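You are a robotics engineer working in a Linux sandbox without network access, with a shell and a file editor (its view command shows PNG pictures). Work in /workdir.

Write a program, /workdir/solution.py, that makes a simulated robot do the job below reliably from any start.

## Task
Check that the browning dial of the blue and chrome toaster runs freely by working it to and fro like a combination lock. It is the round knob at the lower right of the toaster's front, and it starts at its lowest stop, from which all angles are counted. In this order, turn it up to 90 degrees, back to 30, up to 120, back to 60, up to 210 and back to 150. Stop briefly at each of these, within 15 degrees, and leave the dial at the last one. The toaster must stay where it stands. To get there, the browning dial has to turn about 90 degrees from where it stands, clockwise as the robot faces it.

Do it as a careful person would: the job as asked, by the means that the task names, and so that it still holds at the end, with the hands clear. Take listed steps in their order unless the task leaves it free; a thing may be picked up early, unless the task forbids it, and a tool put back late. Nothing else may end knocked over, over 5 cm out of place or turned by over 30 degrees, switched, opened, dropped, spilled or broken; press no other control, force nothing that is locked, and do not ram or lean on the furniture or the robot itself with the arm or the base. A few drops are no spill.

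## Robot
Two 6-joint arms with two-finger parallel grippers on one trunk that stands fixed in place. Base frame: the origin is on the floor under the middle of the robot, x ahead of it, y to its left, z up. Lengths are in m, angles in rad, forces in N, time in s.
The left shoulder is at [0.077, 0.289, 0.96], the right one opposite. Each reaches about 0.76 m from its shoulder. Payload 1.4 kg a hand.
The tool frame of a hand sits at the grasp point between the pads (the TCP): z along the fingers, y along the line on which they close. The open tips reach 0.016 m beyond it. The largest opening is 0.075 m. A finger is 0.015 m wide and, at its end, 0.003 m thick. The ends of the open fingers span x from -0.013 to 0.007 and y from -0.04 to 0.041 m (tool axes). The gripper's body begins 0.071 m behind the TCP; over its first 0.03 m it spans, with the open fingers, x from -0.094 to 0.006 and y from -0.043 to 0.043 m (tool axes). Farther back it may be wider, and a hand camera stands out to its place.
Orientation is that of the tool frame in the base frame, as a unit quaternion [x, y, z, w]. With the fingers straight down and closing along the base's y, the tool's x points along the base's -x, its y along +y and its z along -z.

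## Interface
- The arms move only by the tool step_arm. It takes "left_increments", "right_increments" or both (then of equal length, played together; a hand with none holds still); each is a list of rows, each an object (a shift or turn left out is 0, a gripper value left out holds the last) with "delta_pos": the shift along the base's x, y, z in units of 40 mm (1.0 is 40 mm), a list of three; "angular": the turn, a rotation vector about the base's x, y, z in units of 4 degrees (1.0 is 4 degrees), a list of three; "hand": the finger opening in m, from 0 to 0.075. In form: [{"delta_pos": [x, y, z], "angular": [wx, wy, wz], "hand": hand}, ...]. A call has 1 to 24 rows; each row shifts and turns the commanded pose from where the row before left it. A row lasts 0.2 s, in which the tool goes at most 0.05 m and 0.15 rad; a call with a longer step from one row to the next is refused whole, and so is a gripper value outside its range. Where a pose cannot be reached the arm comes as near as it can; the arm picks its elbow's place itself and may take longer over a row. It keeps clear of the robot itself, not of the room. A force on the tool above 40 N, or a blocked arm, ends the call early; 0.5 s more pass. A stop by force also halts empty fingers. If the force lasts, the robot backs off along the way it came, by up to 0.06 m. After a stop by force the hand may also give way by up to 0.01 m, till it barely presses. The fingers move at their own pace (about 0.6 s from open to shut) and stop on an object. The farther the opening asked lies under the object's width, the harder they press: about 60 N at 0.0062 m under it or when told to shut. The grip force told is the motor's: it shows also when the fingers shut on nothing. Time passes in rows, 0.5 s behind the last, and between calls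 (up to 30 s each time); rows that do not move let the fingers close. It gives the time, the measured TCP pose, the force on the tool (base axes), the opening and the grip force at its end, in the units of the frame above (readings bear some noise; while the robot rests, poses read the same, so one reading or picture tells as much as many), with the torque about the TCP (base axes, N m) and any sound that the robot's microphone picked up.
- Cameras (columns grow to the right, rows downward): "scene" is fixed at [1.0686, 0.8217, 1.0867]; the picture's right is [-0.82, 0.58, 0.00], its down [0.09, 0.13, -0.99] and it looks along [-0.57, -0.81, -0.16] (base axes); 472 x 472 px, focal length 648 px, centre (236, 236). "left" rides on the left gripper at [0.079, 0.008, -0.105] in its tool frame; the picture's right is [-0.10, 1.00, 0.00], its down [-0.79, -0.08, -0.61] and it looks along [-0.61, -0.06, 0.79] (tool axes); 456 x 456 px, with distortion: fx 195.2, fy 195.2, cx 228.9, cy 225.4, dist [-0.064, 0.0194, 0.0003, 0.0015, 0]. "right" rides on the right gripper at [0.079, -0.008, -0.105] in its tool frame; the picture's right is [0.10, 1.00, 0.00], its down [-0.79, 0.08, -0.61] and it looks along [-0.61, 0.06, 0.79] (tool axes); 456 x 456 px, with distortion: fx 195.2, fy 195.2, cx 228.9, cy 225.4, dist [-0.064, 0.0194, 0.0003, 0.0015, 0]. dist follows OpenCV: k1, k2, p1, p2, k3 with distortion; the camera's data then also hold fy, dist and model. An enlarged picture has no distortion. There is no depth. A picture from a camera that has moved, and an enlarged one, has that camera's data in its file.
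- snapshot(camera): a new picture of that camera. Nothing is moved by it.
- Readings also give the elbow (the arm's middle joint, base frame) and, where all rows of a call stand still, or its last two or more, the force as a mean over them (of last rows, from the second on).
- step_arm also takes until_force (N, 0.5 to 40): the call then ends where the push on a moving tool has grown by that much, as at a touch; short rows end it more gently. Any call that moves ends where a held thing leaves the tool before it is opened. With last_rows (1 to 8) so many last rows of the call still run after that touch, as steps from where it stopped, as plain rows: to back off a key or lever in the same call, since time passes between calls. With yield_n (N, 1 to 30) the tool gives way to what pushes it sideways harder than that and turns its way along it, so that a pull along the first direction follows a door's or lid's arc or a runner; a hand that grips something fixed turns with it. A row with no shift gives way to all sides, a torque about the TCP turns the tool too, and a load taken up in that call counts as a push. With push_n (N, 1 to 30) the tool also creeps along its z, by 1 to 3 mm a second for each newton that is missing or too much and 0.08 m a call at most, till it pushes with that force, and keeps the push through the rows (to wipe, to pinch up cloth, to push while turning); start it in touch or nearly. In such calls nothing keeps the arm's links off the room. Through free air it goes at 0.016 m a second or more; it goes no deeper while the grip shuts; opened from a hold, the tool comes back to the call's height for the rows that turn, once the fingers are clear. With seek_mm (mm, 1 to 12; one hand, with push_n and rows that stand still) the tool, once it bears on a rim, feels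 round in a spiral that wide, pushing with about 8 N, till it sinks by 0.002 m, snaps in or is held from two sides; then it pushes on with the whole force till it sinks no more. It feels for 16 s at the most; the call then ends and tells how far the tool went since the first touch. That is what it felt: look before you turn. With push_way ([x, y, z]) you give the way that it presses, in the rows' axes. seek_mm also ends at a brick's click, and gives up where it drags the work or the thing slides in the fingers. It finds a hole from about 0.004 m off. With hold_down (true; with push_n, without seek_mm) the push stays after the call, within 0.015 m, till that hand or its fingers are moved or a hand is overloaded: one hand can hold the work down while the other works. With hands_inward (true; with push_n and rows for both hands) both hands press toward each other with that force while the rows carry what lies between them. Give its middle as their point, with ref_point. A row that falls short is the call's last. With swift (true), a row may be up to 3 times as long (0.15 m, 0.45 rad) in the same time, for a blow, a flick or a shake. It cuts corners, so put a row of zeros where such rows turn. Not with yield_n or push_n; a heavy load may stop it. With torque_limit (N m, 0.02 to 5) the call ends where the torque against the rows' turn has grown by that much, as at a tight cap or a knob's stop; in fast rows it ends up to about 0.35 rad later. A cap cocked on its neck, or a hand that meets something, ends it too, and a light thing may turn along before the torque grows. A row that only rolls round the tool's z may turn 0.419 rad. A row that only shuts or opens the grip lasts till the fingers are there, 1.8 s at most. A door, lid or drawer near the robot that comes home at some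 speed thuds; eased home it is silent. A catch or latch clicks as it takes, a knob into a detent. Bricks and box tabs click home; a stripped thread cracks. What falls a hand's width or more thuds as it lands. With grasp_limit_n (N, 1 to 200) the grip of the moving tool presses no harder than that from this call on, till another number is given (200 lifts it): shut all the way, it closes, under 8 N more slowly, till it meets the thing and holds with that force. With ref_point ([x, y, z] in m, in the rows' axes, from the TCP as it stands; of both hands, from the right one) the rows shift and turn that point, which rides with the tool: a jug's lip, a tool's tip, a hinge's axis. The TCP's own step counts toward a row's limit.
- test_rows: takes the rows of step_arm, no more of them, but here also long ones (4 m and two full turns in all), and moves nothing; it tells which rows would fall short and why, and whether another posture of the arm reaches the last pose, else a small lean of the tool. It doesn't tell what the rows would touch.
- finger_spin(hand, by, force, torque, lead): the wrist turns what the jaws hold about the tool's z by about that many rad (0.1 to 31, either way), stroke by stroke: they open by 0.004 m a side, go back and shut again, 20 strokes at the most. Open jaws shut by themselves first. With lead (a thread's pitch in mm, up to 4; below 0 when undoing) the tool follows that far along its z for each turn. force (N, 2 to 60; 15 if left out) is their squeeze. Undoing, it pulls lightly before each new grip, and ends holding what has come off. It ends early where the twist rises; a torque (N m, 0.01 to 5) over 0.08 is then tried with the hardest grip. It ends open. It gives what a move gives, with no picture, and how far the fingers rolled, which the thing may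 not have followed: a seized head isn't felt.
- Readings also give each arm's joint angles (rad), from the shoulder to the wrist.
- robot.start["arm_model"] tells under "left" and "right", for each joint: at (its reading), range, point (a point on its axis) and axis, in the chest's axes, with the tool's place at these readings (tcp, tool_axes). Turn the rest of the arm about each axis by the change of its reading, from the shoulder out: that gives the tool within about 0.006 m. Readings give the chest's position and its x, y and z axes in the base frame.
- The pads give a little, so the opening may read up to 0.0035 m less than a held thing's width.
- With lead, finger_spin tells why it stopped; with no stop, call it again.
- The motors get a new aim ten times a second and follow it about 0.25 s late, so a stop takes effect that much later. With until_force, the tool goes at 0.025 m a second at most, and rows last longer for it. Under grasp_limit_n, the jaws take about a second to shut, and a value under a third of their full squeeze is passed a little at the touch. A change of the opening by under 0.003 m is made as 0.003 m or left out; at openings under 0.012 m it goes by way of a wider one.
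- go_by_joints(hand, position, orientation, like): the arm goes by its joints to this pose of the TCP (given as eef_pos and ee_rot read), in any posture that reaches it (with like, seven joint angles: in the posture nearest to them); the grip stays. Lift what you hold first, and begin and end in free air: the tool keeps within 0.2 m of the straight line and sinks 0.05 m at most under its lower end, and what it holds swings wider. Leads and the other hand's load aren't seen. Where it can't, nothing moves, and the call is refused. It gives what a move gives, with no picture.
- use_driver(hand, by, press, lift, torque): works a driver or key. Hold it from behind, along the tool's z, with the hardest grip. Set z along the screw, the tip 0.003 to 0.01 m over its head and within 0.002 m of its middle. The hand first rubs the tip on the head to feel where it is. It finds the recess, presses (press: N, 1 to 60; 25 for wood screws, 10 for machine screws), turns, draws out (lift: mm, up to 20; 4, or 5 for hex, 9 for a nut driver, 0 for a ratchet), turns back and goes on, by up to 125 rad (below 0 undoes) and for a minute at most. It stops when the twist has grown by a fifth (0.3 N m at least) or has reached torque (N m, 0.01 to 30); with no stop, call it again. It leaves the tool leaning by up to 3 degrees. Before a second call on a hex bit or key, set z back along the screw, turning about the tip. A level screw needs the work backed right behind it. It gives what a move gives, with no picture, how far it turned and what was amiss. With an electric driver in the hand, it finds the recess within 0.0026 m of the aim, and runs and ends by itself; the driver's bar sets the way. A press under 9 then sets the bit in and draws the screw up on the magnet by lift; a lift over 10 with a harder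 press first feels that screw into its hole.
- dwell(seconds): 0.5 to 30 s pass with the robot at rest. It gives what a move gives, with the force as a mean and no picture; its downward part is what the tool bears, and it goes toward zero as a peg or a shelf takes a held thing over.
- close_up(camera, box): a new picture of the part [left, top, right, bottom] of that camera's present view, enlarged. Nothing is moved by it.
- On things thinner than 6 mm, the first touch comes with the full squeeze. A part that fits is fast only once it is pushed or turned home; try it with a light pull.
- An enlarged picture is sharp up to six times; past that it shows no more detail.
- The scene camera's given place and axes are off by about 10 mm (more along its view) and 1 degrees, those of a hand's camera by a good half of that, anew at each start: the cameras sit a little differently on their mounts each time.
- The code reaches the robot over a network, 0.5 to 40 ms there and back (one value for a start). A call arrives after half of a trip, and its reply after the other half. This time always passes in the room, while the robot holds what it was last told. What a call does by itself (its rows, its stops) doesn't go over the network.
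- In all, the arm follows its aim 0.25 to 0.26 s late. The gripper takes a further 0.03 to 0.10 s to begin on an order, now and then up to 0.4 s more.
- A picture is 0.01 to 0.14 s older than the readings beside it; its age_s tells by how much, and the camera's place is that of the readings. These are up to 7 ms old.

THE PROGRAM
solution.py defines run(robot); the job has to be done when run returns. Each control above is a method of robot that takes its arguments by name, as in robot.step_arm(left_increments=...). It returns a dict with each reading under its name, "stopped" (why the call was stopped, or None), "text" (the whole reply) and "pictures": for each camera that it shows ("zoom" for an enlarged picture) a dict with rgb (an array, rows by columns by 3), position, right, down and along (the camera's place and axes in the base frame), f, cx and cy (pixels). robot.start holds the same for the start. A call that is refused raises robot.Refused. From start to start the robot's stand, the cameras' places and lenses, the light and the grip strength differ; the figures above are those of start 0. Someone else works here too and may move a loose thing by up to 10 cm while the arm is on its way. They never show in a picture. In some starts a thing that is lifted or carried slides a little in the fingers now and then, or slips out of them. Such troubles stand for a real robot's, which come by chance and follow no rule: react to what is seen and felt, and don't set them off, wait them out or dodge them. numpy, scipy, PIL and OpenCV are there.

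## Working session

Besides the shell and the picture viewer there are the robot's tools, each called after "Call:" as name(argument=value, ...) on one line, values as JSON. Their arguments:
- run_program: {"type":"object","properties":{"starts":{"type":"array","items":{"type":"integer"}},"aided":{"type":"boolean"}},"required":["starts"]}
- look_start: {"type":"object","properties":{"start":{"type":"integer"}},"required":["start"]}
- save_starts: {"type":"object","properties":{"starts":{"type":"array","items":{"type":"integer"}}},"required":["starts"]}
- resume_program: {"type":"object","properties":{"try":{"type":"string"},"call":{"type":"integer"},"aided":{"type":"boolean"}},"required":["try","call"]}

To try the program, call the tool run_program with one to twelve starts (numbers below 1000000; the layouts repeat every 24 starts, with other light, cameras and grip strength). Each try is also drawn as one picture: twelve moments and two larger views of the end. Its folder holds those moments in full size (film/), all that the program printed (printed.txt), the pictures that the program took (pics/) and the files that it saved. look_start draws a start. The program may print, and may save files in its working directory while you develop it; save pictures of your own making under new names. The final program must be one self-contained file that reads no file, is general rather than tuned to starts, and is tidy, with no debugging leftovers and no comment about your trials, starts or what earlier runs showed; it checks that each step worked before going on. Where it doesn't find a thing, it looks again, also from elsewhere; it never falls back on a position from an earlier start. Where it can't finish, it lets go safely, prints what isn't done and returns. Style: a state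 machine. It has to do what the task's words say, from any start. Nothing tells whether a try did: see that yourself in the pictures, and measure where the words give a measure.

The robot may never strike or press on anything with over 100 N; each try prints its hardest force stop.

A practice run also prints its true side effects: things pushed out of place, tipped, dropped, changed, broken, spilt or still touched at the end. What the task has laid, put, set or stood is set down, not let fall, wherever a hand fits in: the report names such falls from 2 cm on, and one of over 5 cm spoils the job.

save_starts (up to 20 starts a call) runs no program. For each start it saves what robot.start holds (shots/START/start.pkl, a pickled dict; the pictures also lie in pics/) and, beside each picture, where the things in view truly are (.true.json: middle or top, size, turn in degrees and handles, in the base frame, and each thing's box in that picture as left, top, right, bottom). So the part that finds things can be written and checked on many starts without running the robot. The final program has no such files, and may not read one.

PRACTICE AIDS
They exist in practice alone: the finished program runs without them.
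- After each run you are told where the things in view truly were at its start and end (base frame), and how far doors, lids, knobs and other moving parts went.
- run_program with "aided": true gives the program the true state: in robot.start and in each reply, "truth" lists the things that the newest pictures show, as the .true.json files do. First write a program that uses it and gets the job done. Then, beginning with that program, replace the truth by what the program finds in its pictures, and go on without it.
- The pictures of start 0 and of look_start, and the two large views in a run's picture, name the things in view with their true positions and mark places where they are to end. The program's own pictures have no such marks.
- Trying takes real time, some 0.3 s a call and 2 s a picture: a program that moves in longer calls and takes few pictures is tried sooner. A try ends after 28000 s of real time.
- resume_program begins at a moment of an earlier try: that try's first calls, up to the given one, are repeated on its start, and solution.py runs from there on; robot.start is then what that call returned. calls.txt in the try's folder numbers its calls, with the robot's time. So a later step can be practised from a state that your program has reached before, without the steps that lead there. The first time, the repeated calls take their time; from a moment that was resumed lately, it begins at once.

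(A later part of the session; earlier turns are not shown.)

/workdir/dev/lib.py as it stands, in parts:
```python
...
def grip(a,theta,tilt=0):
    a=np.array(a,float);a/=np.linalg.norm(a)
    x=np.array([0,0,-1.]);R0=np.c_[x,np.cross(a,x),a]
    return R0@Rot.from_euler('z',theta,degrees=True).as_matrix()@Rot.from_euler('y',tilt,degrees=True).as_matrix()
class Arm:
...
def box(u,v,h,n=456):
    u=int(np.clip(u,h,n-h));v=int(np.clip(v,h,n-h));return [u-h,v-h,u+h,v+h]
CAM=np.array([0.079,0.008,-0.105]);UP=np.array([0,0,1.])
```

View /workdir/dev/a.png

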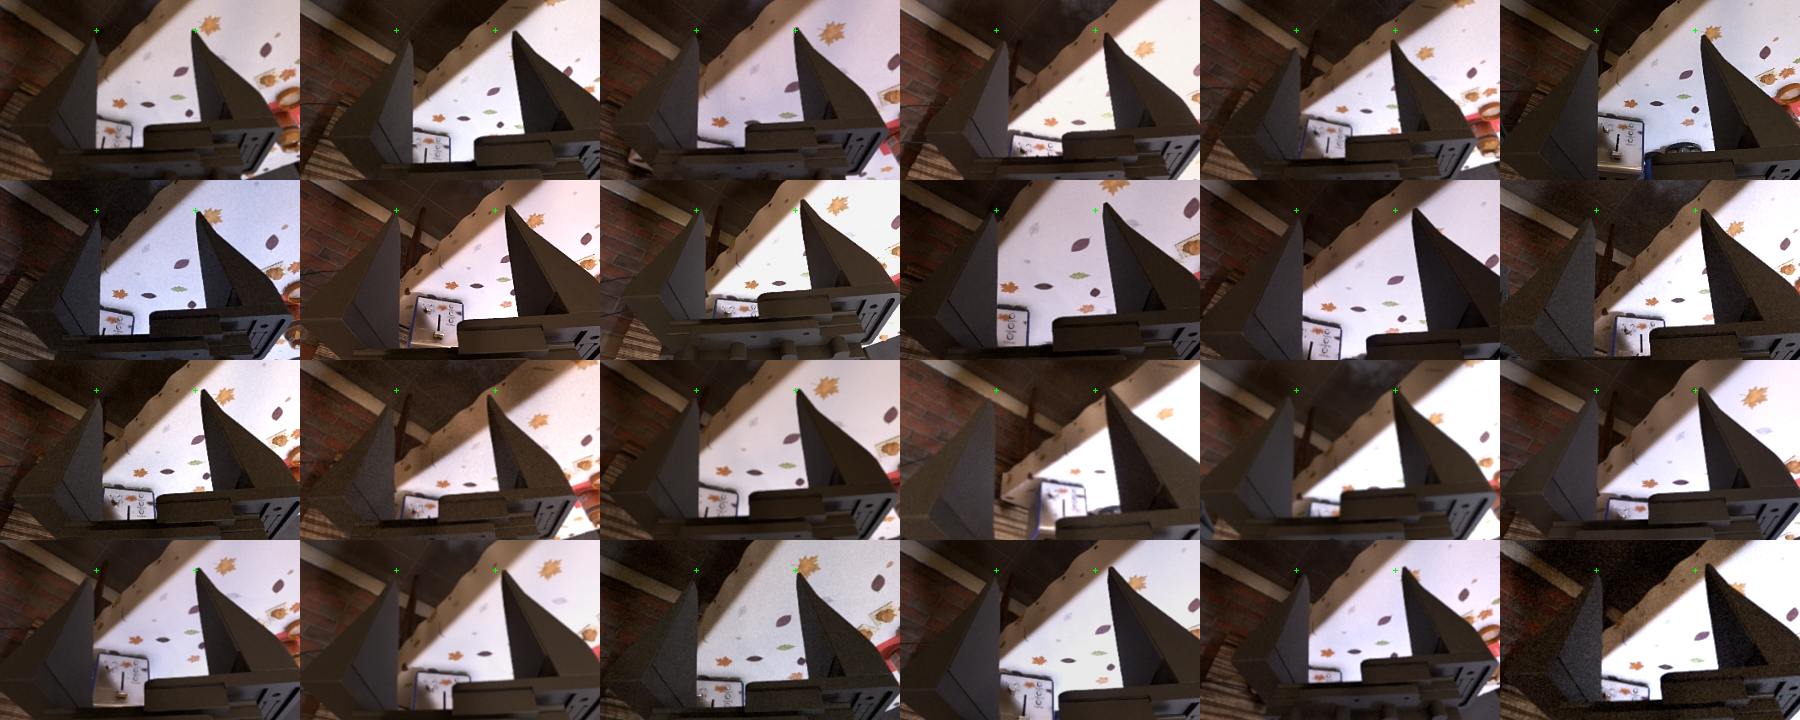

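```bash
cd /workdir && cat >> dev/lib.py <<'E'
def rx(d): return Rot.from_euler('x',d,degrees=True).as_matrix()
RC=np.array([[-0.0975,0.9952,0.0],[0,0,0],[-0.609,-0.0595,0.791]]);RC[2]/=np.linalg.norm(RC[2]);RC[1]=np.cross(RC[2],RC[0]);RC[1]/=np.linalg.norm(RC[1]);RC[0]=np.cross(RC[1],RC[2]);RC=RC.T
def lookat(eye,tgt):
    z=np.array(tgt,float)-eye;z/=np.linalg.norm(z);x=np.cross(UP,z);x/=np.linalg.norm(x)
    R=np.c_[x,np.cross(z,x),z]@RC.T
    return np.array(eye)-R@CAM,R
E
cat dev/lib.py > solution.py; cat >> solution.py <<'E'
def run(robot):
    t=[x for x in robot.start['truth'] if 'dial' in x['name']][0]
    c=np.array(t['centre']);a=np.array([.9397,-.342,0]);up=UP;rt=np.cross(a,up)
    L=Arm(robot,'left');log=[('truth',c)]
    def shot(name,b=None):
        r=robot.close_up(camera='left',box=b) if b else robot.snapshot(camera='left')
        r.pop('truth',None);log.append((name,r));return list(r['pictures'].values())[0]
    def go(p,R,**k):
        L.go(p,R,**k);L.last=robot.dwell(seconds=0.5)
    go(*lookat(np.array([0.33,0.15,1.02]),[0.75,0,0.92]))
    shot('survey');shot('surveyz',box(228,190,100))
    f=c-rt*0.038
    eye=f-a*0.3-rt*0.05+up*0.22
    go(*lookat(eye,f-a*0.12-rt*0.17-up*0.05))
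    shot('fing75',box(228,250,110))
    for w in (0.04,0.02):
        go(L.p,L.R,hand=w);shot(f'fing{int(w*1000)}',box(228,250,110))
    go(*lookat(f-a*0.28+up*0.10,f+up*0.085),hand=0.075)
    shot('mid',box(228,195,100))
    G=np.array([-0.001,0,0.009])
    for i,(th,al,ep) in enumerate(((-50,10,-10),(-90,10,-10),(45,12,10),(90,12,10))):
        R=grip(a,th,al)@rx(ep)
        if i in(0,2): L.go(c-a*0.09+up*0.07-R@G,R,hand=0.04)
        go(c-a*0.045+up*0.015-R@G,R)
        shot(f'work{th}',box(228,190,130))
        if i in(1,3): shot(f'knob{th}',box(228,195,50));L.go(c-a*0.09+up*0.07-R@G,R)
    pickle.dump(log,open('log.pkl','wb'))
E
```

```text
(no output)
```

Call:
run_program(starts=[0,1,2,5,6,7,8,9,13,20,22,23], aided=true)

```text
start 0: the program ran to its end; ended at 33 s after 34 calls; force stops 0; side effects: none; picture: runs/005_start0/film.png
truly, at the start (base frame, m): browning dial middle [0.69, -0.044, 0.809], turned to 0.0 degrees (shut 0.0, open 250.0); frozen button middle [0.722, 0.023, 0.837], slid to -0.0 (shut 0.0, open 0.002); peanut butter dollop middle [0.576, 0.406, 0.768]
truly, at the end (base frame, m): browning dial middle [0.69, -0.044, 0.809], turned to 0.0 degrees (shut 0.0, open 250.0); frozen button middle [0.722, 0.023, 0.837], slid to -0.0 (shut 0.0, open 0.002); reheat button middle [0.722, 0.023, 0.813], slid to -0.0 (shut 0.0, open 0.002); cancel button middle [0.722, 0.023, 0.789], slid to -0.0 (shut 0.0, open 0.002); toaster lever middle [0.812, -0.048, 0.865], slid to -0.0 (shut 0.0, open 0.06); toaster middle [0.834, -0.056, 0.841], turned -110.0 degrees; peanut butter dollop middle [0.629, 0.369, 0.769]; topped cracker middle [0.63, 0.369, 0.762], turned -123.0 degrees; pepper shaker cap middle [0.944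, 0.192, 0.864], turned -135.0 degrees; pepper shaker middle [0.944, 0.192, 0.826], turned -135.0 degrees; vinegar cruet middle [0.988, 0.151, 0.826], turned -135.0 degrees; peanut butter dollop middle [0.576, 0.406, 0.768]; topped cracker middle [0.575, 0.406, 0.762], turned -147.0 degrees; pine cone middle [0.981, 0.191, 0.943], turned -115.0 degrees; grinder lid middle [1.027, 0.071, 0.91], turned -135.0 degrees; coffee grinder middle [1.027, 0.071, 0.824], turned -135.0 degrees
truly, parts that move: browning dial turns from 0 (shut) to 250 (open) degrees: 0 at the start, 0 to 0 on the way, 0 at the end; frozen button slides from 0 (shut) to 2 (open) mm: -0 at the start, -0 to -0 on the way, -0 at the end; toaster lever slides from 0 (shut) to 60 (open) mm: -0 at the start, -0 to -0 on the way, -0 at the end; reheat button slides from 0 (shut) to 2 (open) mm: -0 at the start, -0 to -0 on the way, -0 at the end; cancel button slides from 0 (shut) to 2 (open) mm: -0 at the start, -0 to -0 on the way, -0 at the end; grind button slides from 0 (shut) to 2 (open) mm: -0 at the start, -0 to -0 on the way, -0 at the end
t 2.0 err mm [ 0.9 -1.2 -1.6] deg [0.2 0.7 0.3] F [4.4, -4.8, 2.3] T [0.03, 0.07, 0.09] w 0.075 q [0.473, 0.185, 0.0, 1.691, 0.59, 1.656, 0.204]
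t 5.2 err mm [-0.3 -8.1  8.6] deg [-0.4 -7.3 -4.4] F [-12.2, 2.8, -4.1] T [-0.07, -0.35, -0.01] w 0.075 q [0.278, 1.007, 0.0, 0.492, 1.499, 1.602, 0.534]
t 7.1 err mm [ 1.5 -8.8 10.8] deg [-0.6 -7.8 -4.4] F [-7.6, 3.1, -3.6] T [-0.06, -0.34, -0.02] w 0.04 q [0.278, 1.009, 0.0, 0.483, 1.497, 1.6, 0.536]
t 9.1 err mm [ 1.9 -8.9 10.8] deg [-0.8 -7.9 -4.2] F [-3.9, 1.0, -2.1] T [0.0, -0.31, -0.02] w 0.02 q [0.276, 1.009, 0.0, 0.48, 1.499, 1.597, 0.536]
t 12.4 err mm [-9.4 -6.6 -0.4] deg [ 0.4 -4.6 -3.2] F [7.0, -2.5, -0.9] T [0.0, 0.09, 0.01] w 0.075 q [0.513, 0.576, 0.0, 1.655, -0.014, 1.681, 0.133]
t 15.8 err mm [-9.1 -5.8  9.9] deg [ 2.5 -6.2  1.1] F [1.5, -1.5, -1.6] T [0.04, -0.08, 0.05] w 0.04 q [0.545, 0.796, 0.0, 1.838, -0.901, 1.778, 0.815]
t 16.9 err mm [-12.7  -9.2  11.1] deg [ 2.2 -6.4  1.1] F [-6.7, 4.1, 4.5] T [-0.02, -0.05, 0.01] w 0.04 q [0.538, 1.061, 0.0, 1.571, -0.906, 1.772, 0.813]
t 19.6 err mm [-11.4  -7.6   8.4] deg [ 3.6 -4.3  3.7] F [-1.4, -0.3, 3.4] T [0.16, 0.1, 0.06] w 0.04 q [0.469, 1.15, 0.0, 1.557, -0.998, 1.599, 1.482]
t 21.8 err mm [-8.9 -6.3 -3.1] deg [ 3.8 -3.7  3.7] F [6.7, -2.2, -5.6] T [0.03, 0.01, -0.05] w 0.04 q [0.476, 0.913, 0.0, 1.847, -1.042, 1.602, 1.485]
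t 26.3 err mm [-10.4  -4.2   8.4] deg [ 1.6 -2.5 -5.6] F [-3.7, 3.6, 2.5] T [-0.03, 0.06, -0.05] w 0.04 q [0.646, 0.792, 0.0, 1.754, -0.73, 1.796, -0.757]
t 27.5 err mm [-12.7  -5.7  13.1] deg [ 1.3 -3.  -5.4] F [-4.7, 3.5, 2.2] T [-0.06, -0.04, 0.04] w 0.04 q [0.627, 1.047, 0.0, 1.494, -0.735, 1.782, -0.763]
t 30.4 err mm [-9.5 -5.6  8.4] deg [ 3.1  1.7 -5.6] F [-3.3, 3.3, 4.4] T [0.06, 0.11, -0.04] w 0.04 q [0.7, 1.201, 0.0, 1.351, -0.742, 2.032, -1.511]
t 32.6 err mm [-8.  -6.4 -0.2] deg [ 4.   2.1 -5.8] F [5.7, -3.2, -2.8] T [0.08, 0.06, -0.04] w 0.04 q [0.731, 0.953, 0.0, 1.649, -0.777, 2.059, -1.511]

start 1: the program ran to its end; ended at 32 s after 34 calls; force stops 0; side effects: none; picture: runs/005_start1/film.png
truly, at the start (base frame, m): browning dial middle [0.76, 0.027, 0.809], turned to 0.0 degrees (shut 0.0, open 250.0)
truly, at the end (base frame, m): browning dial middle [0.76, 0.027, 0.809], turned to 0.0 degrees (shut 0.0, open 250.0); frozen button middle [0.792, 0.094, 0.837], slid to -0.0 (shut 0.0, open 0.002); reheat button middle [0.792, 0.094, 0.813], slid to -0.0 (shut 0.0, open 0.002); cancel button middle [0.792, 0.094, 0.789], slid to -0.0 (shut 0.0, open 0.002); toaster lever middle [0.883, 0.022, 0.865], slid to -0.0 (shut 0.0, open 0.06); toaster middle [0.905, 0.014, 0.841], turned -110.0 degrees; peanut butter dollop middle [0.7, 0.439, 0.769]; topped cracker middle [0.7, 0.44, 0.762], turned -123.0 degrees; toaster cord middle [0.888, -0.313, 0.767]; pepper shaker cap middle [1.014, 0.263, 0.864], turned -135.0 degrees
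truly, parts that move: browning dial turns from 0 (shut) to 250 (open) degrees: 0 at the start, 0 to 0 on the way, 0 at the end; frozen button slides from 0 (shut) to 2 (open) mm: -0 at the start, -0 to -0 on the way, -0 at the end; reheat button slides from 0 (shut) to 2 (open) mm: -0 at the start, -0 to -0 on the way, -0 at the end; cancel button slides from 0 (shut) to 2 (open) mm: -0 at the start, -0 to -0 on the way, -0 at the end; toaster lever slides from 0 (shut) to 60 (open) mm: -0 at the start, -0 to -0 on the way, -0 at the end
t 2.0 err mm [-0.6  0.1  6.1] deg [-0.3 -0.   0. ] F [-2.4, 0.6, 0.8] T [-0.03, 0.1, 0.03] w 0.0749 q [0.471, 0.166, 0.0, 1.693, 0.593, 1.649, 0.199]
t 4.7 err mm [-35.1 -38.8  25.7] deg [ -0.8 -14.4 -10. ] F [-6.4, 1.5, -0.7] T [0.0, -0.25, 0.02] w 0.0749 q [0.19, 1.052, 0.0, 0.337, 1.484, 1.588, 0.351]
t 6.7 err mm [-30.2 -39.7  24.5] deg [ -0.9 -15.3  -9.9] F [0.5, -0.9, 0.3] T [-0.01, -0.3, 0.01] w 0.0399 q [0.19, 1.075, 0.0, 0.298, 1.484, 1.587, 0.351]
t 8.6 err mm [-29.7 -40.1  24.6] deg [ -0.9 -15.4  -9.9] F [0.5, 0.0, 0.5] T [-0.03, -0.33, 0.0] w 0.0199 q [0.19, 1.089, 0.0, 0.269, 1.497, 1.587, 0.351]
t 12.0 err mm [-39.3 -36.4  19. ] deg [  0.9 -12.2  -8.8] F [6.2, -2.1, 1.3] T [0.07, 0.12, 0.09] w 0.0749 q [0.387, 0.571, 0.0, 1.667, -0.145, 1.532, -0.044]
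t 15.2 err mm [-42.5 -35.9  19.9] deg [  6.3 -13.7   2.6] F [-4.2, 2.3, 3.8] T [0.0, 0.14, 0.01] w 0.0399 q [0.45, 0.848, 0.0, 1.796, -1.018, 1.724, 0.684]
t 16.3 err mm [-42.5 -37.2  26.6] deg [  5.7 -14.9   2.9] F [-7.0, 2.9, 4.8] T [-0.03, -0.09, 0.01] w 0.0399 q [0.445, 1.115, 0.0, 1.501, -1.012, 1.723, 0.684]
t 19.1 err mm [-42.4 -39.   23.9] deg [  7.7 -10.    9.1] F [-4.8, 2.4, 4.2] T [0.07, 0.04, 0.04] w 0.0399 q [0.4, 1.171, 0.0, 1.477, -1.007, 1.63, 1.379]
t 21.3 err mm [-42.7 -38.   11.4] deg [ 8.1 -9.2  8.9] F [5.4, -2.5, -3.5] T [0.05, 0.03, -0.01] w 0.0399 q [0.403, 0.923, 0.0, 1.789, -1.052, 1.63, 1.379]
t 25.8 err mm [-42.8 -36.1   9.8] deg [  4.7  -5.9 -13.5] F [3.8, -0.8, -3.8] T [-0.11, -0.08, -0.04] w 0.0399 q [0.499, 0.819, 0.0, 1.745, -0.778, 1.539, -0.899]
t 26.9 err mm [-44.7 -38.2  24.7] deg [  4.3  -7.  -13.2] F [-8.2, 3.5, 4.2] T [-0.04, -0.04, 0.04] w 0.0399 q [0.492, 1.058, 0.0, 1.477, -0.771, 1.536, -0.899]
t 29.8 err mm [-40.9 -36.5  24.7] deg [  7.9   3.3 -12.5] F [-8.2, 5.7, 5.7] T [-0.04, 0.09, -0.06] w 0.0399 q [0.565, 1.134, 0.0, 1.384, -0.679, 1.796, -1.632]
t 32.0 err mm [-40.1 -36.5   9.9] deg [  8.9   4.5 -12.7] F [7.3, -4.6, -3.7] T [0.07, 0.12, -0.04] w 0.0399 q [0.586, 0.89, 0.0, 1.674, -0.698, 1.813, -1.632]

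start 2: the program ran to its end; ended at 33 s after 34 calls; force stops 1, the hardest at 40 N; side effects: none; picture: runs/005_start2/film.png
truly, at the start (base frame, m): browning dial middle [0.725, -0.009, 0.809], turned to 0.0 degrees (shut 0.0, open 250.0); frozen button middle [0.757, 0.058, 0.837], slid to -0.0 (shut 0.0, open 0.002); reheat button middle [0.757, 0.058, 0.813], slid to -0.0 (shut 0.0, open 0.002); cancel button middle [0.757, 0.058, 0.789], slid to -0.0 (shut 0.0, open 0.002); peanut butter dollop middle [0.611, 0.441, 0.768]; topped cracker middle [0.61, 0.441, 0.762], turned -147.0 degrees; peanut butter dollop middle [0.664, 0.404, 0.769]; topped cracker middle [0.665, 0.405, 0.762], turned -123.0 degrees
truly, at the end (base frame, m): browning dial middle [0.728, -0.013, 0.809], turned to 29.4 degrees (shut 0.0, open 250.0); frozen button middle [0.759, 0.055, 0.837], slid to -0.0 (shut 0.0, open 0.002); reheat button middle [0.759, 0.055, 0.813], slid to -0.0 (shut 0.0, open 0.002); cancel button middle [0.759, 0.055, 0.789], slid to -0.0 (shut 0.0, open 0.002); toaster lever middle [0.851, -0.015, 0.865], slid to -0.0 (shut 0.0, open 0.06); toaster middle [0.873, -0.023, 0.841], turned -109.0 degrees; pepper shaker cap middle [0.979, 0.227, 0.864], turned -135.0 degrees; pepper shaker middle [0.979, 0.227, 0.826], turned -135.0 degrees; vinegar cruet cap middle [1.023, 0.186, 0.864], turned -135.0 degrees; vinegar cruet middle [1.023, 0.186, 0.826], turned -135.0 degrees; peanut butter dollop middle [0.664, 0.404, 0.769]; toaster cord middle [0.856, -0.347, 0.769]; topped cracker middle [0.665, 0.405, 0.762], turned -123.0 degrees; coffee grinder middle [1.062, 0.106, 0.824], turned -135.0 degrees; grinder lid middle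 [1.062, 0.106, 0.91], turned -135.0 degrees; pine cone middle [1.017, 0.226, 0.943], turned -115.0 degrees
truly, parts that move: browning dial turns from 0 (shut) to 250 (open) degrees: 0 at the start, 0 to 29.4 on the way, 29.4 at the end; frozen button slides from 0 (shut) to 2 (open) mm: -0 at the start, -0 to -0 on the way, -0 at the end; reheat button slides from 0 (shut) to 2 (open) mm: -0 at the start, -0 to -0 on the way, -0 at the end; cancel button slides from 0 (shut) to 2 (open) mm: -0 at the start, -0 to -0 on the way, -0 at the end; toaster lever slides from 0 (shut) to 60 (open) mm: -0 at the start, -0 to -0 on the way, -0 at the end
t 2.0 err mm [ 0.4  0.9 -3.2] deg [0.2 0.7 0.4] F [5.6, -2.4, 1.9] T [0.06, 0.04, 0.1] w 0.0749 q [0.469, 0.183, 0.0, 1.7, 0.585, 1.653, 0.202]
t 5.1 err mm [ -0.8 -24.2  23.8] deg [ -1.2 -15.3  -7.2] F [-12.1, 2.6, -4.4] T [-0.1, -0.68, -0.01] w 0.0749 q [0.229, 1.004, 0.0, 0.445, 1.408, 1.599, 0.435]
t 7.5 err mm [ 24.6 -30.2  23.8] deg [ -2.3 -20.8  -7. ] F [-11.5, 2.5, -5.4] T [-0.28, -1.42, -0.01] w 0.04 q [0.229, 1.033, 0.0, 0.405, 1.323, 1.595, 0.436]
STOP stopped in row 1 (left hand): the force on the tool passed its limit at 40 N (the readings are from after the stop); the commanded pose is now the measured one
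t 9.6 err mm [ 28.6 -31.6  -0.7] deg [ -1.9 -19.3  -7.2] F [9.8, -1.5, -0.3] T [-0.03, -0.05, 0.0] w 0.0202 q [0.23, 1.077, 0.0, 0.414, 1.297, 1.599, 0.435]
t 13.0 err mm [ 27.7 -28.5  12. ] deg [ -5.2 -17.5  -8.8] F [4.4, -1.8, 1.2] T [0.02, 0.11, 0.07] w 0.0749 q [0.396, 0.703, 0.0, 1.585, -0.321, 1.496, 0.019]
t 16.2 err mm [ 22.  -26.1   7.6] deg [  2.1 -19.    5.5] F [-7.3, 3.1, 4.6] T [0.02, 0.08, 0.02] w 0.0396 q [0.483, 1.052, 0.0, 1.574, -1.117, 1.796, 0.709]
t 17.4 err mm [ 18.9 -29.6  16.8] deg [  1.3 -20.4   5.2] F [-23.2, 10.5, 9.4] T [0.25, 0.38, 0.15] w 0.0396 q [0.48, 1.333, 0.0, 1.204, -1.058, 1.785, 0.709]
t 20.2 err mm [ 21.2 -25.2  16.7] deg [  3.5 -13.8  16. ] F [-13.1, 7.1, 3.0] T [0.23, 0.18, -0.01] w 0.0396 q [0.452, 1.365, 0.0, 1.192, -1.012, 1.789, 1.421]
t 22.5 err mm [ 23.8 -27.3  -2.9] deg [  5.1 -11.4  15.3] F [6.4, -2.4, -3.1] T [0.05, 0.02, 0.02] w 0.0396 q [0.461, 1.101, 0.0, 1.555, -1.061, 1.792, 1.419]
t 27.1 err mm [ 20.3 -25.8  -9.9] deg [  0.   -5.4 -18.1] F [4.1, -2.4, -4.7] T [-0.05, 0.06, -0.04] w 0.0396 q [0.482, 0.974, 0.0, 1.539, -0.752, 1.421, -0.845]
t 28.2 err mm [ 21.4 -29.6  12. ] deg [ -0.7  -7.5 -18.4] F [-8.3, 5.0, 3.2] T [-0.05, -0.04, 0.04] w 0.0396 q [0.475, 1.23, 0.0, 1.19, -0.696, 1.408, -0.846]
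t 31.2 err mm [ 22.6 -27.4  10.6] deg [  4.7   6.7 -17.6] F [-4.4, 2.2, 2.1] T [-0.07, 0.01, -0.04] w 0.0396 q [0.552, 1.26, 0.0, 1.103, -0.48, 1.679, -1.581]
t 33.5 err mm [ 21.9 -28.4  -2.4] deg [  5.4   7.9 -17.8] F [7.7, -4.5, -4.1] T [-0.01, 0.0, -0.06] w 0.0396 q [0.571, 0.99, 0.0, 1.456, -0.538, 1.695, -1.58]

start 5: the program ran to its end; ended at 32 s after 34 calls; force stops 0; side effects: none; picture: runs/005_start5/film.png
truly, at the start (base frame, m): browning dial middle [0.725, -0.009, 0.809], turned to 0.0 degrees (shut 0.0, open 250.0)
truly, at the end (base frame, m): browning dial middle [0.725, -0.009, 0.809], turned to 0.0 degrees (shut 0.0, open 250.0); frozen button middle [0.757, 0.058, 0.837], slid to -0.0 (shut 0.0, open 0.002); reheat button middle [0.757, 0.058, 0.813], slid to -0.0 (shut 0.0, open 0.002); cancel button middle [0.757, 0.058, 0.789], slid to -0.0 (shut 0.0, open 0.002); toaster lever middle [0.848, -0.013, 0.865], slid to -0.0 (shut 0.0, open 0.06); toaster middle [0.87, -0.021, 0.841], turned -110.0 degrees; peanut butter dollop middle [0.664, 0.404, 0.769]; topped cracker middle [0.665, 0.405, 0.762], turned -123.0 degrees; pepper shaker cap middle [0.979, 0.227, 0.864], turned -135.0 degrees; pepper shaker middle [0.979, 0.227, 0.826], turned -135.0 degrees
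truly, parts that move: browning dial turns from 0 (shut) to 250 (open) degrees: 0 at the start, 0 to 0 on the way, 0 at the end; toaster lever slides from 0 (shut) to 60 (open) mm: -0 at the start, -0 to -0 on the way, -0 at the end; frozen button slides from 0 (shut) to 2 (open) mm: -0 at the start, -0 to -0 on the way, -0 at the end; reheat button slides from 0 (shut) to 2 (open) mm: -0 at the start, -0 to -0 on the way, -0 at the end; cancel button slides from 0 (shut) to 2 (open) mm: -0 at the start, -0 to -0 on the way, -0 at the end
t 2.0 err mm [ 0.6 -3.4  6.1] deg [-0.6 -0.3 -0.2] F [0.1, -1.2, 2.5] T [0.01, 0.04, 0.07] w 0.075 q [0.475, 0.169, 0.0, 1.693, 0.583, 1.648, 0.202]
t 4.9 err mm [-27.1 -18.2  11.3] deg [-0.1 -7.6 -7.4] F [4.7, -0.5, 0.7] T [0.03, 0.07, -0.03] w 0.075 q [0.229, 1.052, 0.0, 0.394, 1.548, 1.599, 0.435]
t 6.9 err mm [-24.1 -18.6   6.8] deg [-0.  -7.5 -7.2] F [6.6, -1.5, -0.1] T [0.05, 0.04, -0.06] w 0.04 q [0.229, 1.084, 0.0, 0.351, 1.56, 1.597, 0.436]
t 8.8 err mm [-25.1 -18.7  14. ] deg [-0.2 -8.8 -7.3] F [-9.7, 2.1, -3.3] T [0.01, -0.05, 0.0] w 0.02 q [0.229, 1.002, 0.0, 0.48, 1.489, 1.597, 0.436]
t 12.4 err mm [-31.8 -12.9  -2.8] deg [ 1.4 -6.7 -6.2] F [-0.2, 0.6, -3.0] T [0.06, 0.04, 0.06] w 0.0746 q [0.442, 0.564, 0.0, 1.703, -0.084, 1.6, 0.035]
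t 15.6 err mm [-25.4 -16.2  15.7] deg [ 5.1 -9.8  1.8] F [-2.5, 1.1, 2.0] T [0.14, 0.07, -0.09] w 0.0396 q [0.49, 0.81, 0.0, 1.827, -0.953, 1.747, 0.737]
t 16.7 err mm [-26.2 -20.1  21. ] deg [  4.3 -10.5   1.9] F [-6.9, 1.9, 4.7] T [0.09, 0.0, 0.02] w 0.0396 q [0.485, 1.077, 0.0, 1.543, -0.949, 1.742, 0.742]
t 19.4 err mm [-25.2 -20.5  17.6] deg [ 5.6 -7.1  6.9] F [-5.3, 2.5, 4.2] T [0.11, 0.11, 0.06] w 0.0396 q [0.431, 1.155, 0.0, 1.522, -1.0, 1.62, 1.431]
t 21.6 err mm [-24.1 -18.8   6.5] deg [ 5.9 -6.9  6.7] F [5.7, -2.0, -4.0] T [-0.01, -0.04, 0.01] w 0.0396 q [0.435, 0.911, 0.0, 1.824, -1.052, 1.62, 1.431]
t 26.1 err mm [-24.7 -17.3  12.5] deg [ 3.2 -4.4 -9.4] F [-3.4, 3.0, -0.7] T [-0.06, 0.02, -0.02] w 0.0396 q [0.567, 0.796, 0.0, 1.758, -0.759, 1.665, -0.833]
t 27.3 err mm [-26.4 -21.   19.3] deg [ 2.8 -5.  -9.2] F [-7.6, 4.0, 3.7] T [-0.06, -0.01, 0.05] w 0.0396 q [0.557, 1.054, 0.0, 1.48, -0.752, 1.658, -0.834]
t 30.2 err mm [-24.5 -18.3  17.8] deg [ 5.7  2.8 -9.1] F [-3.4, 2.7, 3.3] T [-0.01, 0.1, -0.02] w 0.0396 q [0.628, 1.155, 0.0, 1.384, -0.71, 1.908, -1.571]
t 32.4 err mm [-22.9 -19.8   9.5] deg [ 6.3  3.2 -9.2] F [5.0, -4.1, -3.1] T [0.02, 0.03, -0.04] w 0.0396 q [0.656, 0.908, 0.0, 1.674, -0.74, 1.932, -1.571]

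start 6: the program ran to its end; ended at 33 s after 34 calls; force stops 0; side effects: none; picture: runs/005_start6/film.png
truly, at the start (base frame, m): browning dial middle [0.69, -0.044, 0.809], turned to 0.0 degrees (shut 0.0, open 250.0); peanut butter dollop middle [0.576, 0.406, 0.768]; topped cracker middle [0.575, 0.406, 0.762], turned -147.0 degrees; peanut butter dollop middle [0.629, 0.369, 0.769]; topped cracker middle [0.63, 0.369, 0.762], turned -123.0 degrees
truly, at the end (base frame, m): browning dial middle [0.69, -0.044, 0.809], turned to 0.0 degrees (shut 0.0, open 250.0); frozen button middle [0.722, 0.023, 0.837], slid to -0.0 (shut 0.0, open 0.002); reheat button middle [0.722, 0.023, 0.813], slid to -0.0 (shut 0.0, open 0.002); cancel button middle [0.722, 0.023, 0.789], slid to -0.0 (shut 0.0, open 0.002); toaster lever middle [0.812, -0.049, 0.865], slid to -0.0 (shut 0.0, open 0.06); toaster middle [0.834, -0.057, 0.841], turned -110.0 degrees; peanut butter dollop middle [0.629, 0.369, 0.769]; topped cracker middle [0.63, 0.369, 0.762], turned -123.0 degrees; pepper shaker cap middle [0.944, 0.192, 0.864], turned -135.0 degrees; pepper shaker middle [0.944, 0.192, 0.826], turned -135.0 degrees; vinegar cruet cap middle [0.988, 0.15, 0.864], turned -135.0 degrees; vinegar cruet middle [0.988, 0.15, 0.826], turned -135.0 degrees; topped cracker middle [0.575, 0.406, 0.762], turned -147.0 degrees; grinder lid middle [1.027, 0.071, 0.91], turned -135.0 degrees; pine cone middle [0.981, 0.191, 0.943], turned -115.0 degrees; toaster cord middle [0.817, -0.384, 0.767]
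truly, parts that move: browning dial turns from 0 (shut) to 250 (open) degrees: 0 at the start, 0 to 0 on the way, 0 at the end; frozen button slides from 0 (shut) to 2 (open) mm: -0 at the start, -0 to -0 on the way, -0 at the end; reheat button slides from 0 (shut) to 2 (open) mm: -0 at the start, -0 to -0 on the way, -0 at the end; cancel button slides from 0 (shut) to 2 (open) mm: -0 at the start, -0 to -0 on the way, -0 at the end; toaster lever slides from 0 (shut) to 60 (open) mm: -0 at the start, -0 to -0 on the way, -0 at the end; grind button slides from 0 (shut) to 2 (open) mm: -0 at the start, -0 to -0 on the way, -0 at the end
t 2.0 err mm [ 0.  -0.6 -1.5] deg [0.1 0.6 0.3] F [2.7, -1.5, 0.9] T [-0.02, 0.08, 0.02] w 0.0749 q [0.471, 0.182, 0.0, 1.696, 0.586, 1.653, 0.201]
t 5.2 err mm [-10.1  -6.6  10.3] deg [-0.2 -5.2 -4. ] F [-7.3, 1.3, -1.7] T [0.02, -0.03, -0.04] w 0.0749 q [0.278, 0.998, 0.0, 0.504, 1.534, 1.597, 0.543]
t 7.2 err mm [-10.1  -6.6  10.2] deg [-0.2 -5.2 -3.9] F [-6.0, 1.8, -1.6] T [0.0, -0.02, -0.01] w 0.0399 q [0.278, 1.002, 0.0, 0.501, 1.536, 1.597, 0.545]
t 9.2 err mm [-9.9 -6.8 10. ] deg [-0.2 -5.1 -3.9] F [-5.8, 1.4, -1.0] T [-0.01, -0.06, -0.03] w 0.0201 q [0.278, 1.007, 0.0, 0.492, 1.541, 1.597, 0.545]
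t 12.5 err mm [-8.6 -5.2 -0. ] deg [ 0.4 -4.  -3. ] F [3.6, -1.9, 0.4] T [0.02, 0.11, 0.03] w 0.0745 q [0.51, 0.578, 0.0, 1.642, 0.003, 1.677, 0.14]
t 15.7 err mm [-9.3 -4.8  9.3] deg [ 2.7 -5.4  1. ] F [-1.9, 1.9, 2.6] T [0.1, 0.09, -0.06] w 0.0395 q [0.543, 0.791, 0.0, 1.836, -0.878, 1.773, 0.817]
t 16.8 err mm [-11.8  -6.8  12.4] deg [ 2.2 -5.9  1. ] F [-7.6, 3.2, 3.2] T [0.05, 0.02, 0.02] w 0.0395 q [0.531, 1.052, 0.0, 1.571, -0.887, 1.765, 0.819]
t 19.6 err mm [-10.5  -7.6   9.2] deg [ 3.3 -3.7  3.9] F [-4.8, 2.9, 3.8] T [0.07, 0.02, 0.02] w 0.0395 q [0.468, 1.147, 0.0, 1.553, -0.986, 1.595, 1.492]
t 21.8 err mm [-8.1 -5.7 -0.4] deg [ 3.5 -3.3  3.7] F [5.6, -2.2, -4.0] T [0.05, 0.02, -0.02] w 0.0395 q [0.473, 0.902, 0.0, 1.845, -1.023, 1.597, 1.492]
t 26.4 err mm [-9.6 -3.6  7.9] deg [ 1.6 -2.5 -5.5] F [-0.2, 2.3, 1.1] T [0.01, 0.13, -0.06] w 0.0395 q [0.644, 0.796, 0.0, 1.751, -0.728, 1.798, -0.756]
t 27.5 err mm [-11.2  -6.1  13. ] deg [ 1.3 -3.  -5.3] F [-6.0, 3.7, 2.5] T [-0.02, 0.01, 0.01] w 0.0395 q [0.627, 1.054, 0.0, 1.484, -0.731, 1.782, -0.761]
t 30.5 err mm [-8.8 -4.3  8.9] deg [ 3.1  2.  -5.1] F [-4.1, 4.8, 3.6] T [0.0, 0.06, 0.02] w 0.0395 q [0.7, 1.201, 0.0, 1.346, -0.731, 2.039, -1.508]
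t 32.7 err mm [-7.2 -6.2 -0.6] deg [ 3.8  2.2 -5.2] F [4.5, -3.3, -3.6] T [0.02, 0.04, -0.07] w 0.0395 q [0.733, 0.958, 0.0, 1.641, -0.773, 2.07, -1.506]

start 7: the program ran to its end; ended at 32 s after 34 calls; force stops 0; side effects: none; picture: runs/005_start7/film.png
truly, at the start (base frame, m): browning dial middle [0.76, 0.026, 0.809], turned to 0.0 degrees (shut 0.0, open 250.0)
truly, at the end (base frame, m): browning dial middle [0.76, 0.026, 0.809], turned to 0.0 degrees (shut 0.0, open 250.0); frozen button middle [0.792, 0.093, 0.837], slid to -0.0 (shut 0.0, open 0.002); reheat button middle [0.792, 0.093, 0.813], slid to -0.0 (shut 0.0, open 0.002); cancel button middle [0.792, 0.093, 0.789], slid to -0.0 (shut 0.0, open 0.002); toaster lever middle [0.883, 0.022, 0.865], slid to -0.0 (shut 0.0, open 0.06); toaster middle [0.905, 0.014, 0.841], turned -110.0 degrees
truly, parts that move: browning dial turns from 0 (shut) to 250 (open) degrees: 0 at the start, 0 to 0 on the way, 0 at the end; frozen button slides from 0 (shut) to 2 (open) mm: -0 at the start, -0 to -0 on the way, -0 at the end; reheat button slides from 0 (shut) to 2 (open) mm: -0 at the start, -0 to -0 on the way, -0 at the end; cancel button slides from 0 (shut) to 2 (open) mm: -0 at the start, -0 to -0 on the way, -0 at the end; toaster lever slides from 0 (shut) to 60 (open) mm: -0 at the start, -0 to -0 on the way, -0 at the end
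t 2.0 err mm [-1.1 -1.7  2.7] deg [-0.4 -0.2  0. ] F [-0.1, -1.1, 1.0] T [-0.01, 0.09, 0.0] w 0.075 q [0.475, 0.164, 0.0, 1.707, 0.578, 1.653, 0.202]
t 4.8 err mm [-45.5 -37.4  16.7] deg [ -0.4 -11.1 -10.3] F [-0.8, 0.6, 0.2] T [0.07, 0.02, -0.01] w 0.075 q [0.194, 1.075, 0.0, 0.328, 1.531, 1.587, 0.349]
t 6.8 err mm [-37.5 -39.   27.5] deg [ -0.7 -14.1 -10.1] F [0.3, -0.3, 1.0] T [0.05, -0.14, -0.03] w 0.04 q [0.194, 1.073, 0.0, 0.286, 1.52, 1.588, 0.353]
t 8.7 err mm [-41.5 -38.4  22.6] deg [ -0.6 -12.6 -10. ] F [-4.3, 0.1, -1.1] T [0.02, -0.09, -0.02] w 0.02 q [0.194, 1.073, 0.0, 0.307, 1.525, 1.588, 0.354]
t 12.1 err mm [-45.7 -33.8  14.4] deg [  0.9 -11.5  -8.4] F [-5.8, 3.3, -0.1] T [-0.09, -0.11, -0.02] w 0.0746 q [0.389, 0.559, 0.0, 1.7, -0.155, 1.534, -0.037]
t 15.3 err mm [-44.5 -35.5  18.5] deg [  6.5 -13.6   2.7] F [-4.1, 2.2, 2.1] T [0.1, 0.13, -0.04] w 0.0396 q [0.456, 0.846, 0.0, 1.803, -1.021, 1.731, 0.681]
t 16.4 err mm [-42.9 -39.1  24.9] deg [  6.1 -14.7   2.8] F [-8.9, 3.8, 4.2] T [0.04, -0.06, 0.04] w 0.0396 q [0.452, 1.119, 0.0, 1.492, -1.004, 1.73, 0.681]
t 19.2 err mm [-42.7 -38.8  21.7] deg [ 8.  -9.9  9.6] F [-2.7, 0.5, 2.8] T [0.09, 0.04, 0.02] w 0.0396 q [0.405, 1.175, 0.0, 1.477, -1.005, 1.644, 1.377]
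t 21.5 err mm [-41.2 -36.6  10.7] deg [ 8.2 -9.2  9.3] F [3.3, -1.5, 0.4] T [0.12, 0.08, 0.03] w 0.0396 q [0.405, 0.927, 0.0, 1.784, -1.051, 1.642, 1.379]
t 26.0 err mm [-43.4 -34.6   8.1] deg [  4.6  -5.6 -13.1] F [-2.1, 1.5, -1.4] T [-0.06, -0.01, -0.06] w 0.0396 q [0.501, 0.82, 0.0, 1.745, -0.778, 1.545, -0.892]
t 27.1 err mm [-44.4 -39.5  21.9] deg [  4.2  -6.6 -13. ] F [-6.6, 3.5, 2.9] T [-0.02, 0.04, 0.06] w 0.0396 q [0.497, 1.066, 0.0, 1.463, -0.763, 1.543, -0.892]
t 30.1 err mm [-40.9 -35.   23.9] deg [  7.8   3.1 -12.5] F [-4.9, 3.1, 2.6] T [-0.11, -0.01, -0.02] w 0.0396 q [0.565, 1.138, 0.0, 1.386, -0.688, 1.798, -1.634]
t 32.3 err mm [-41.9 -36.6  13.3] deg [  8.7   4.  -12.7] F [5.3, -2.9, -2.3] T [0.03, 0.03, -0.04] w 0.0396 q [0.59, 0.883, 0.0, 1.681, -0.705, 1.817, -1.632]

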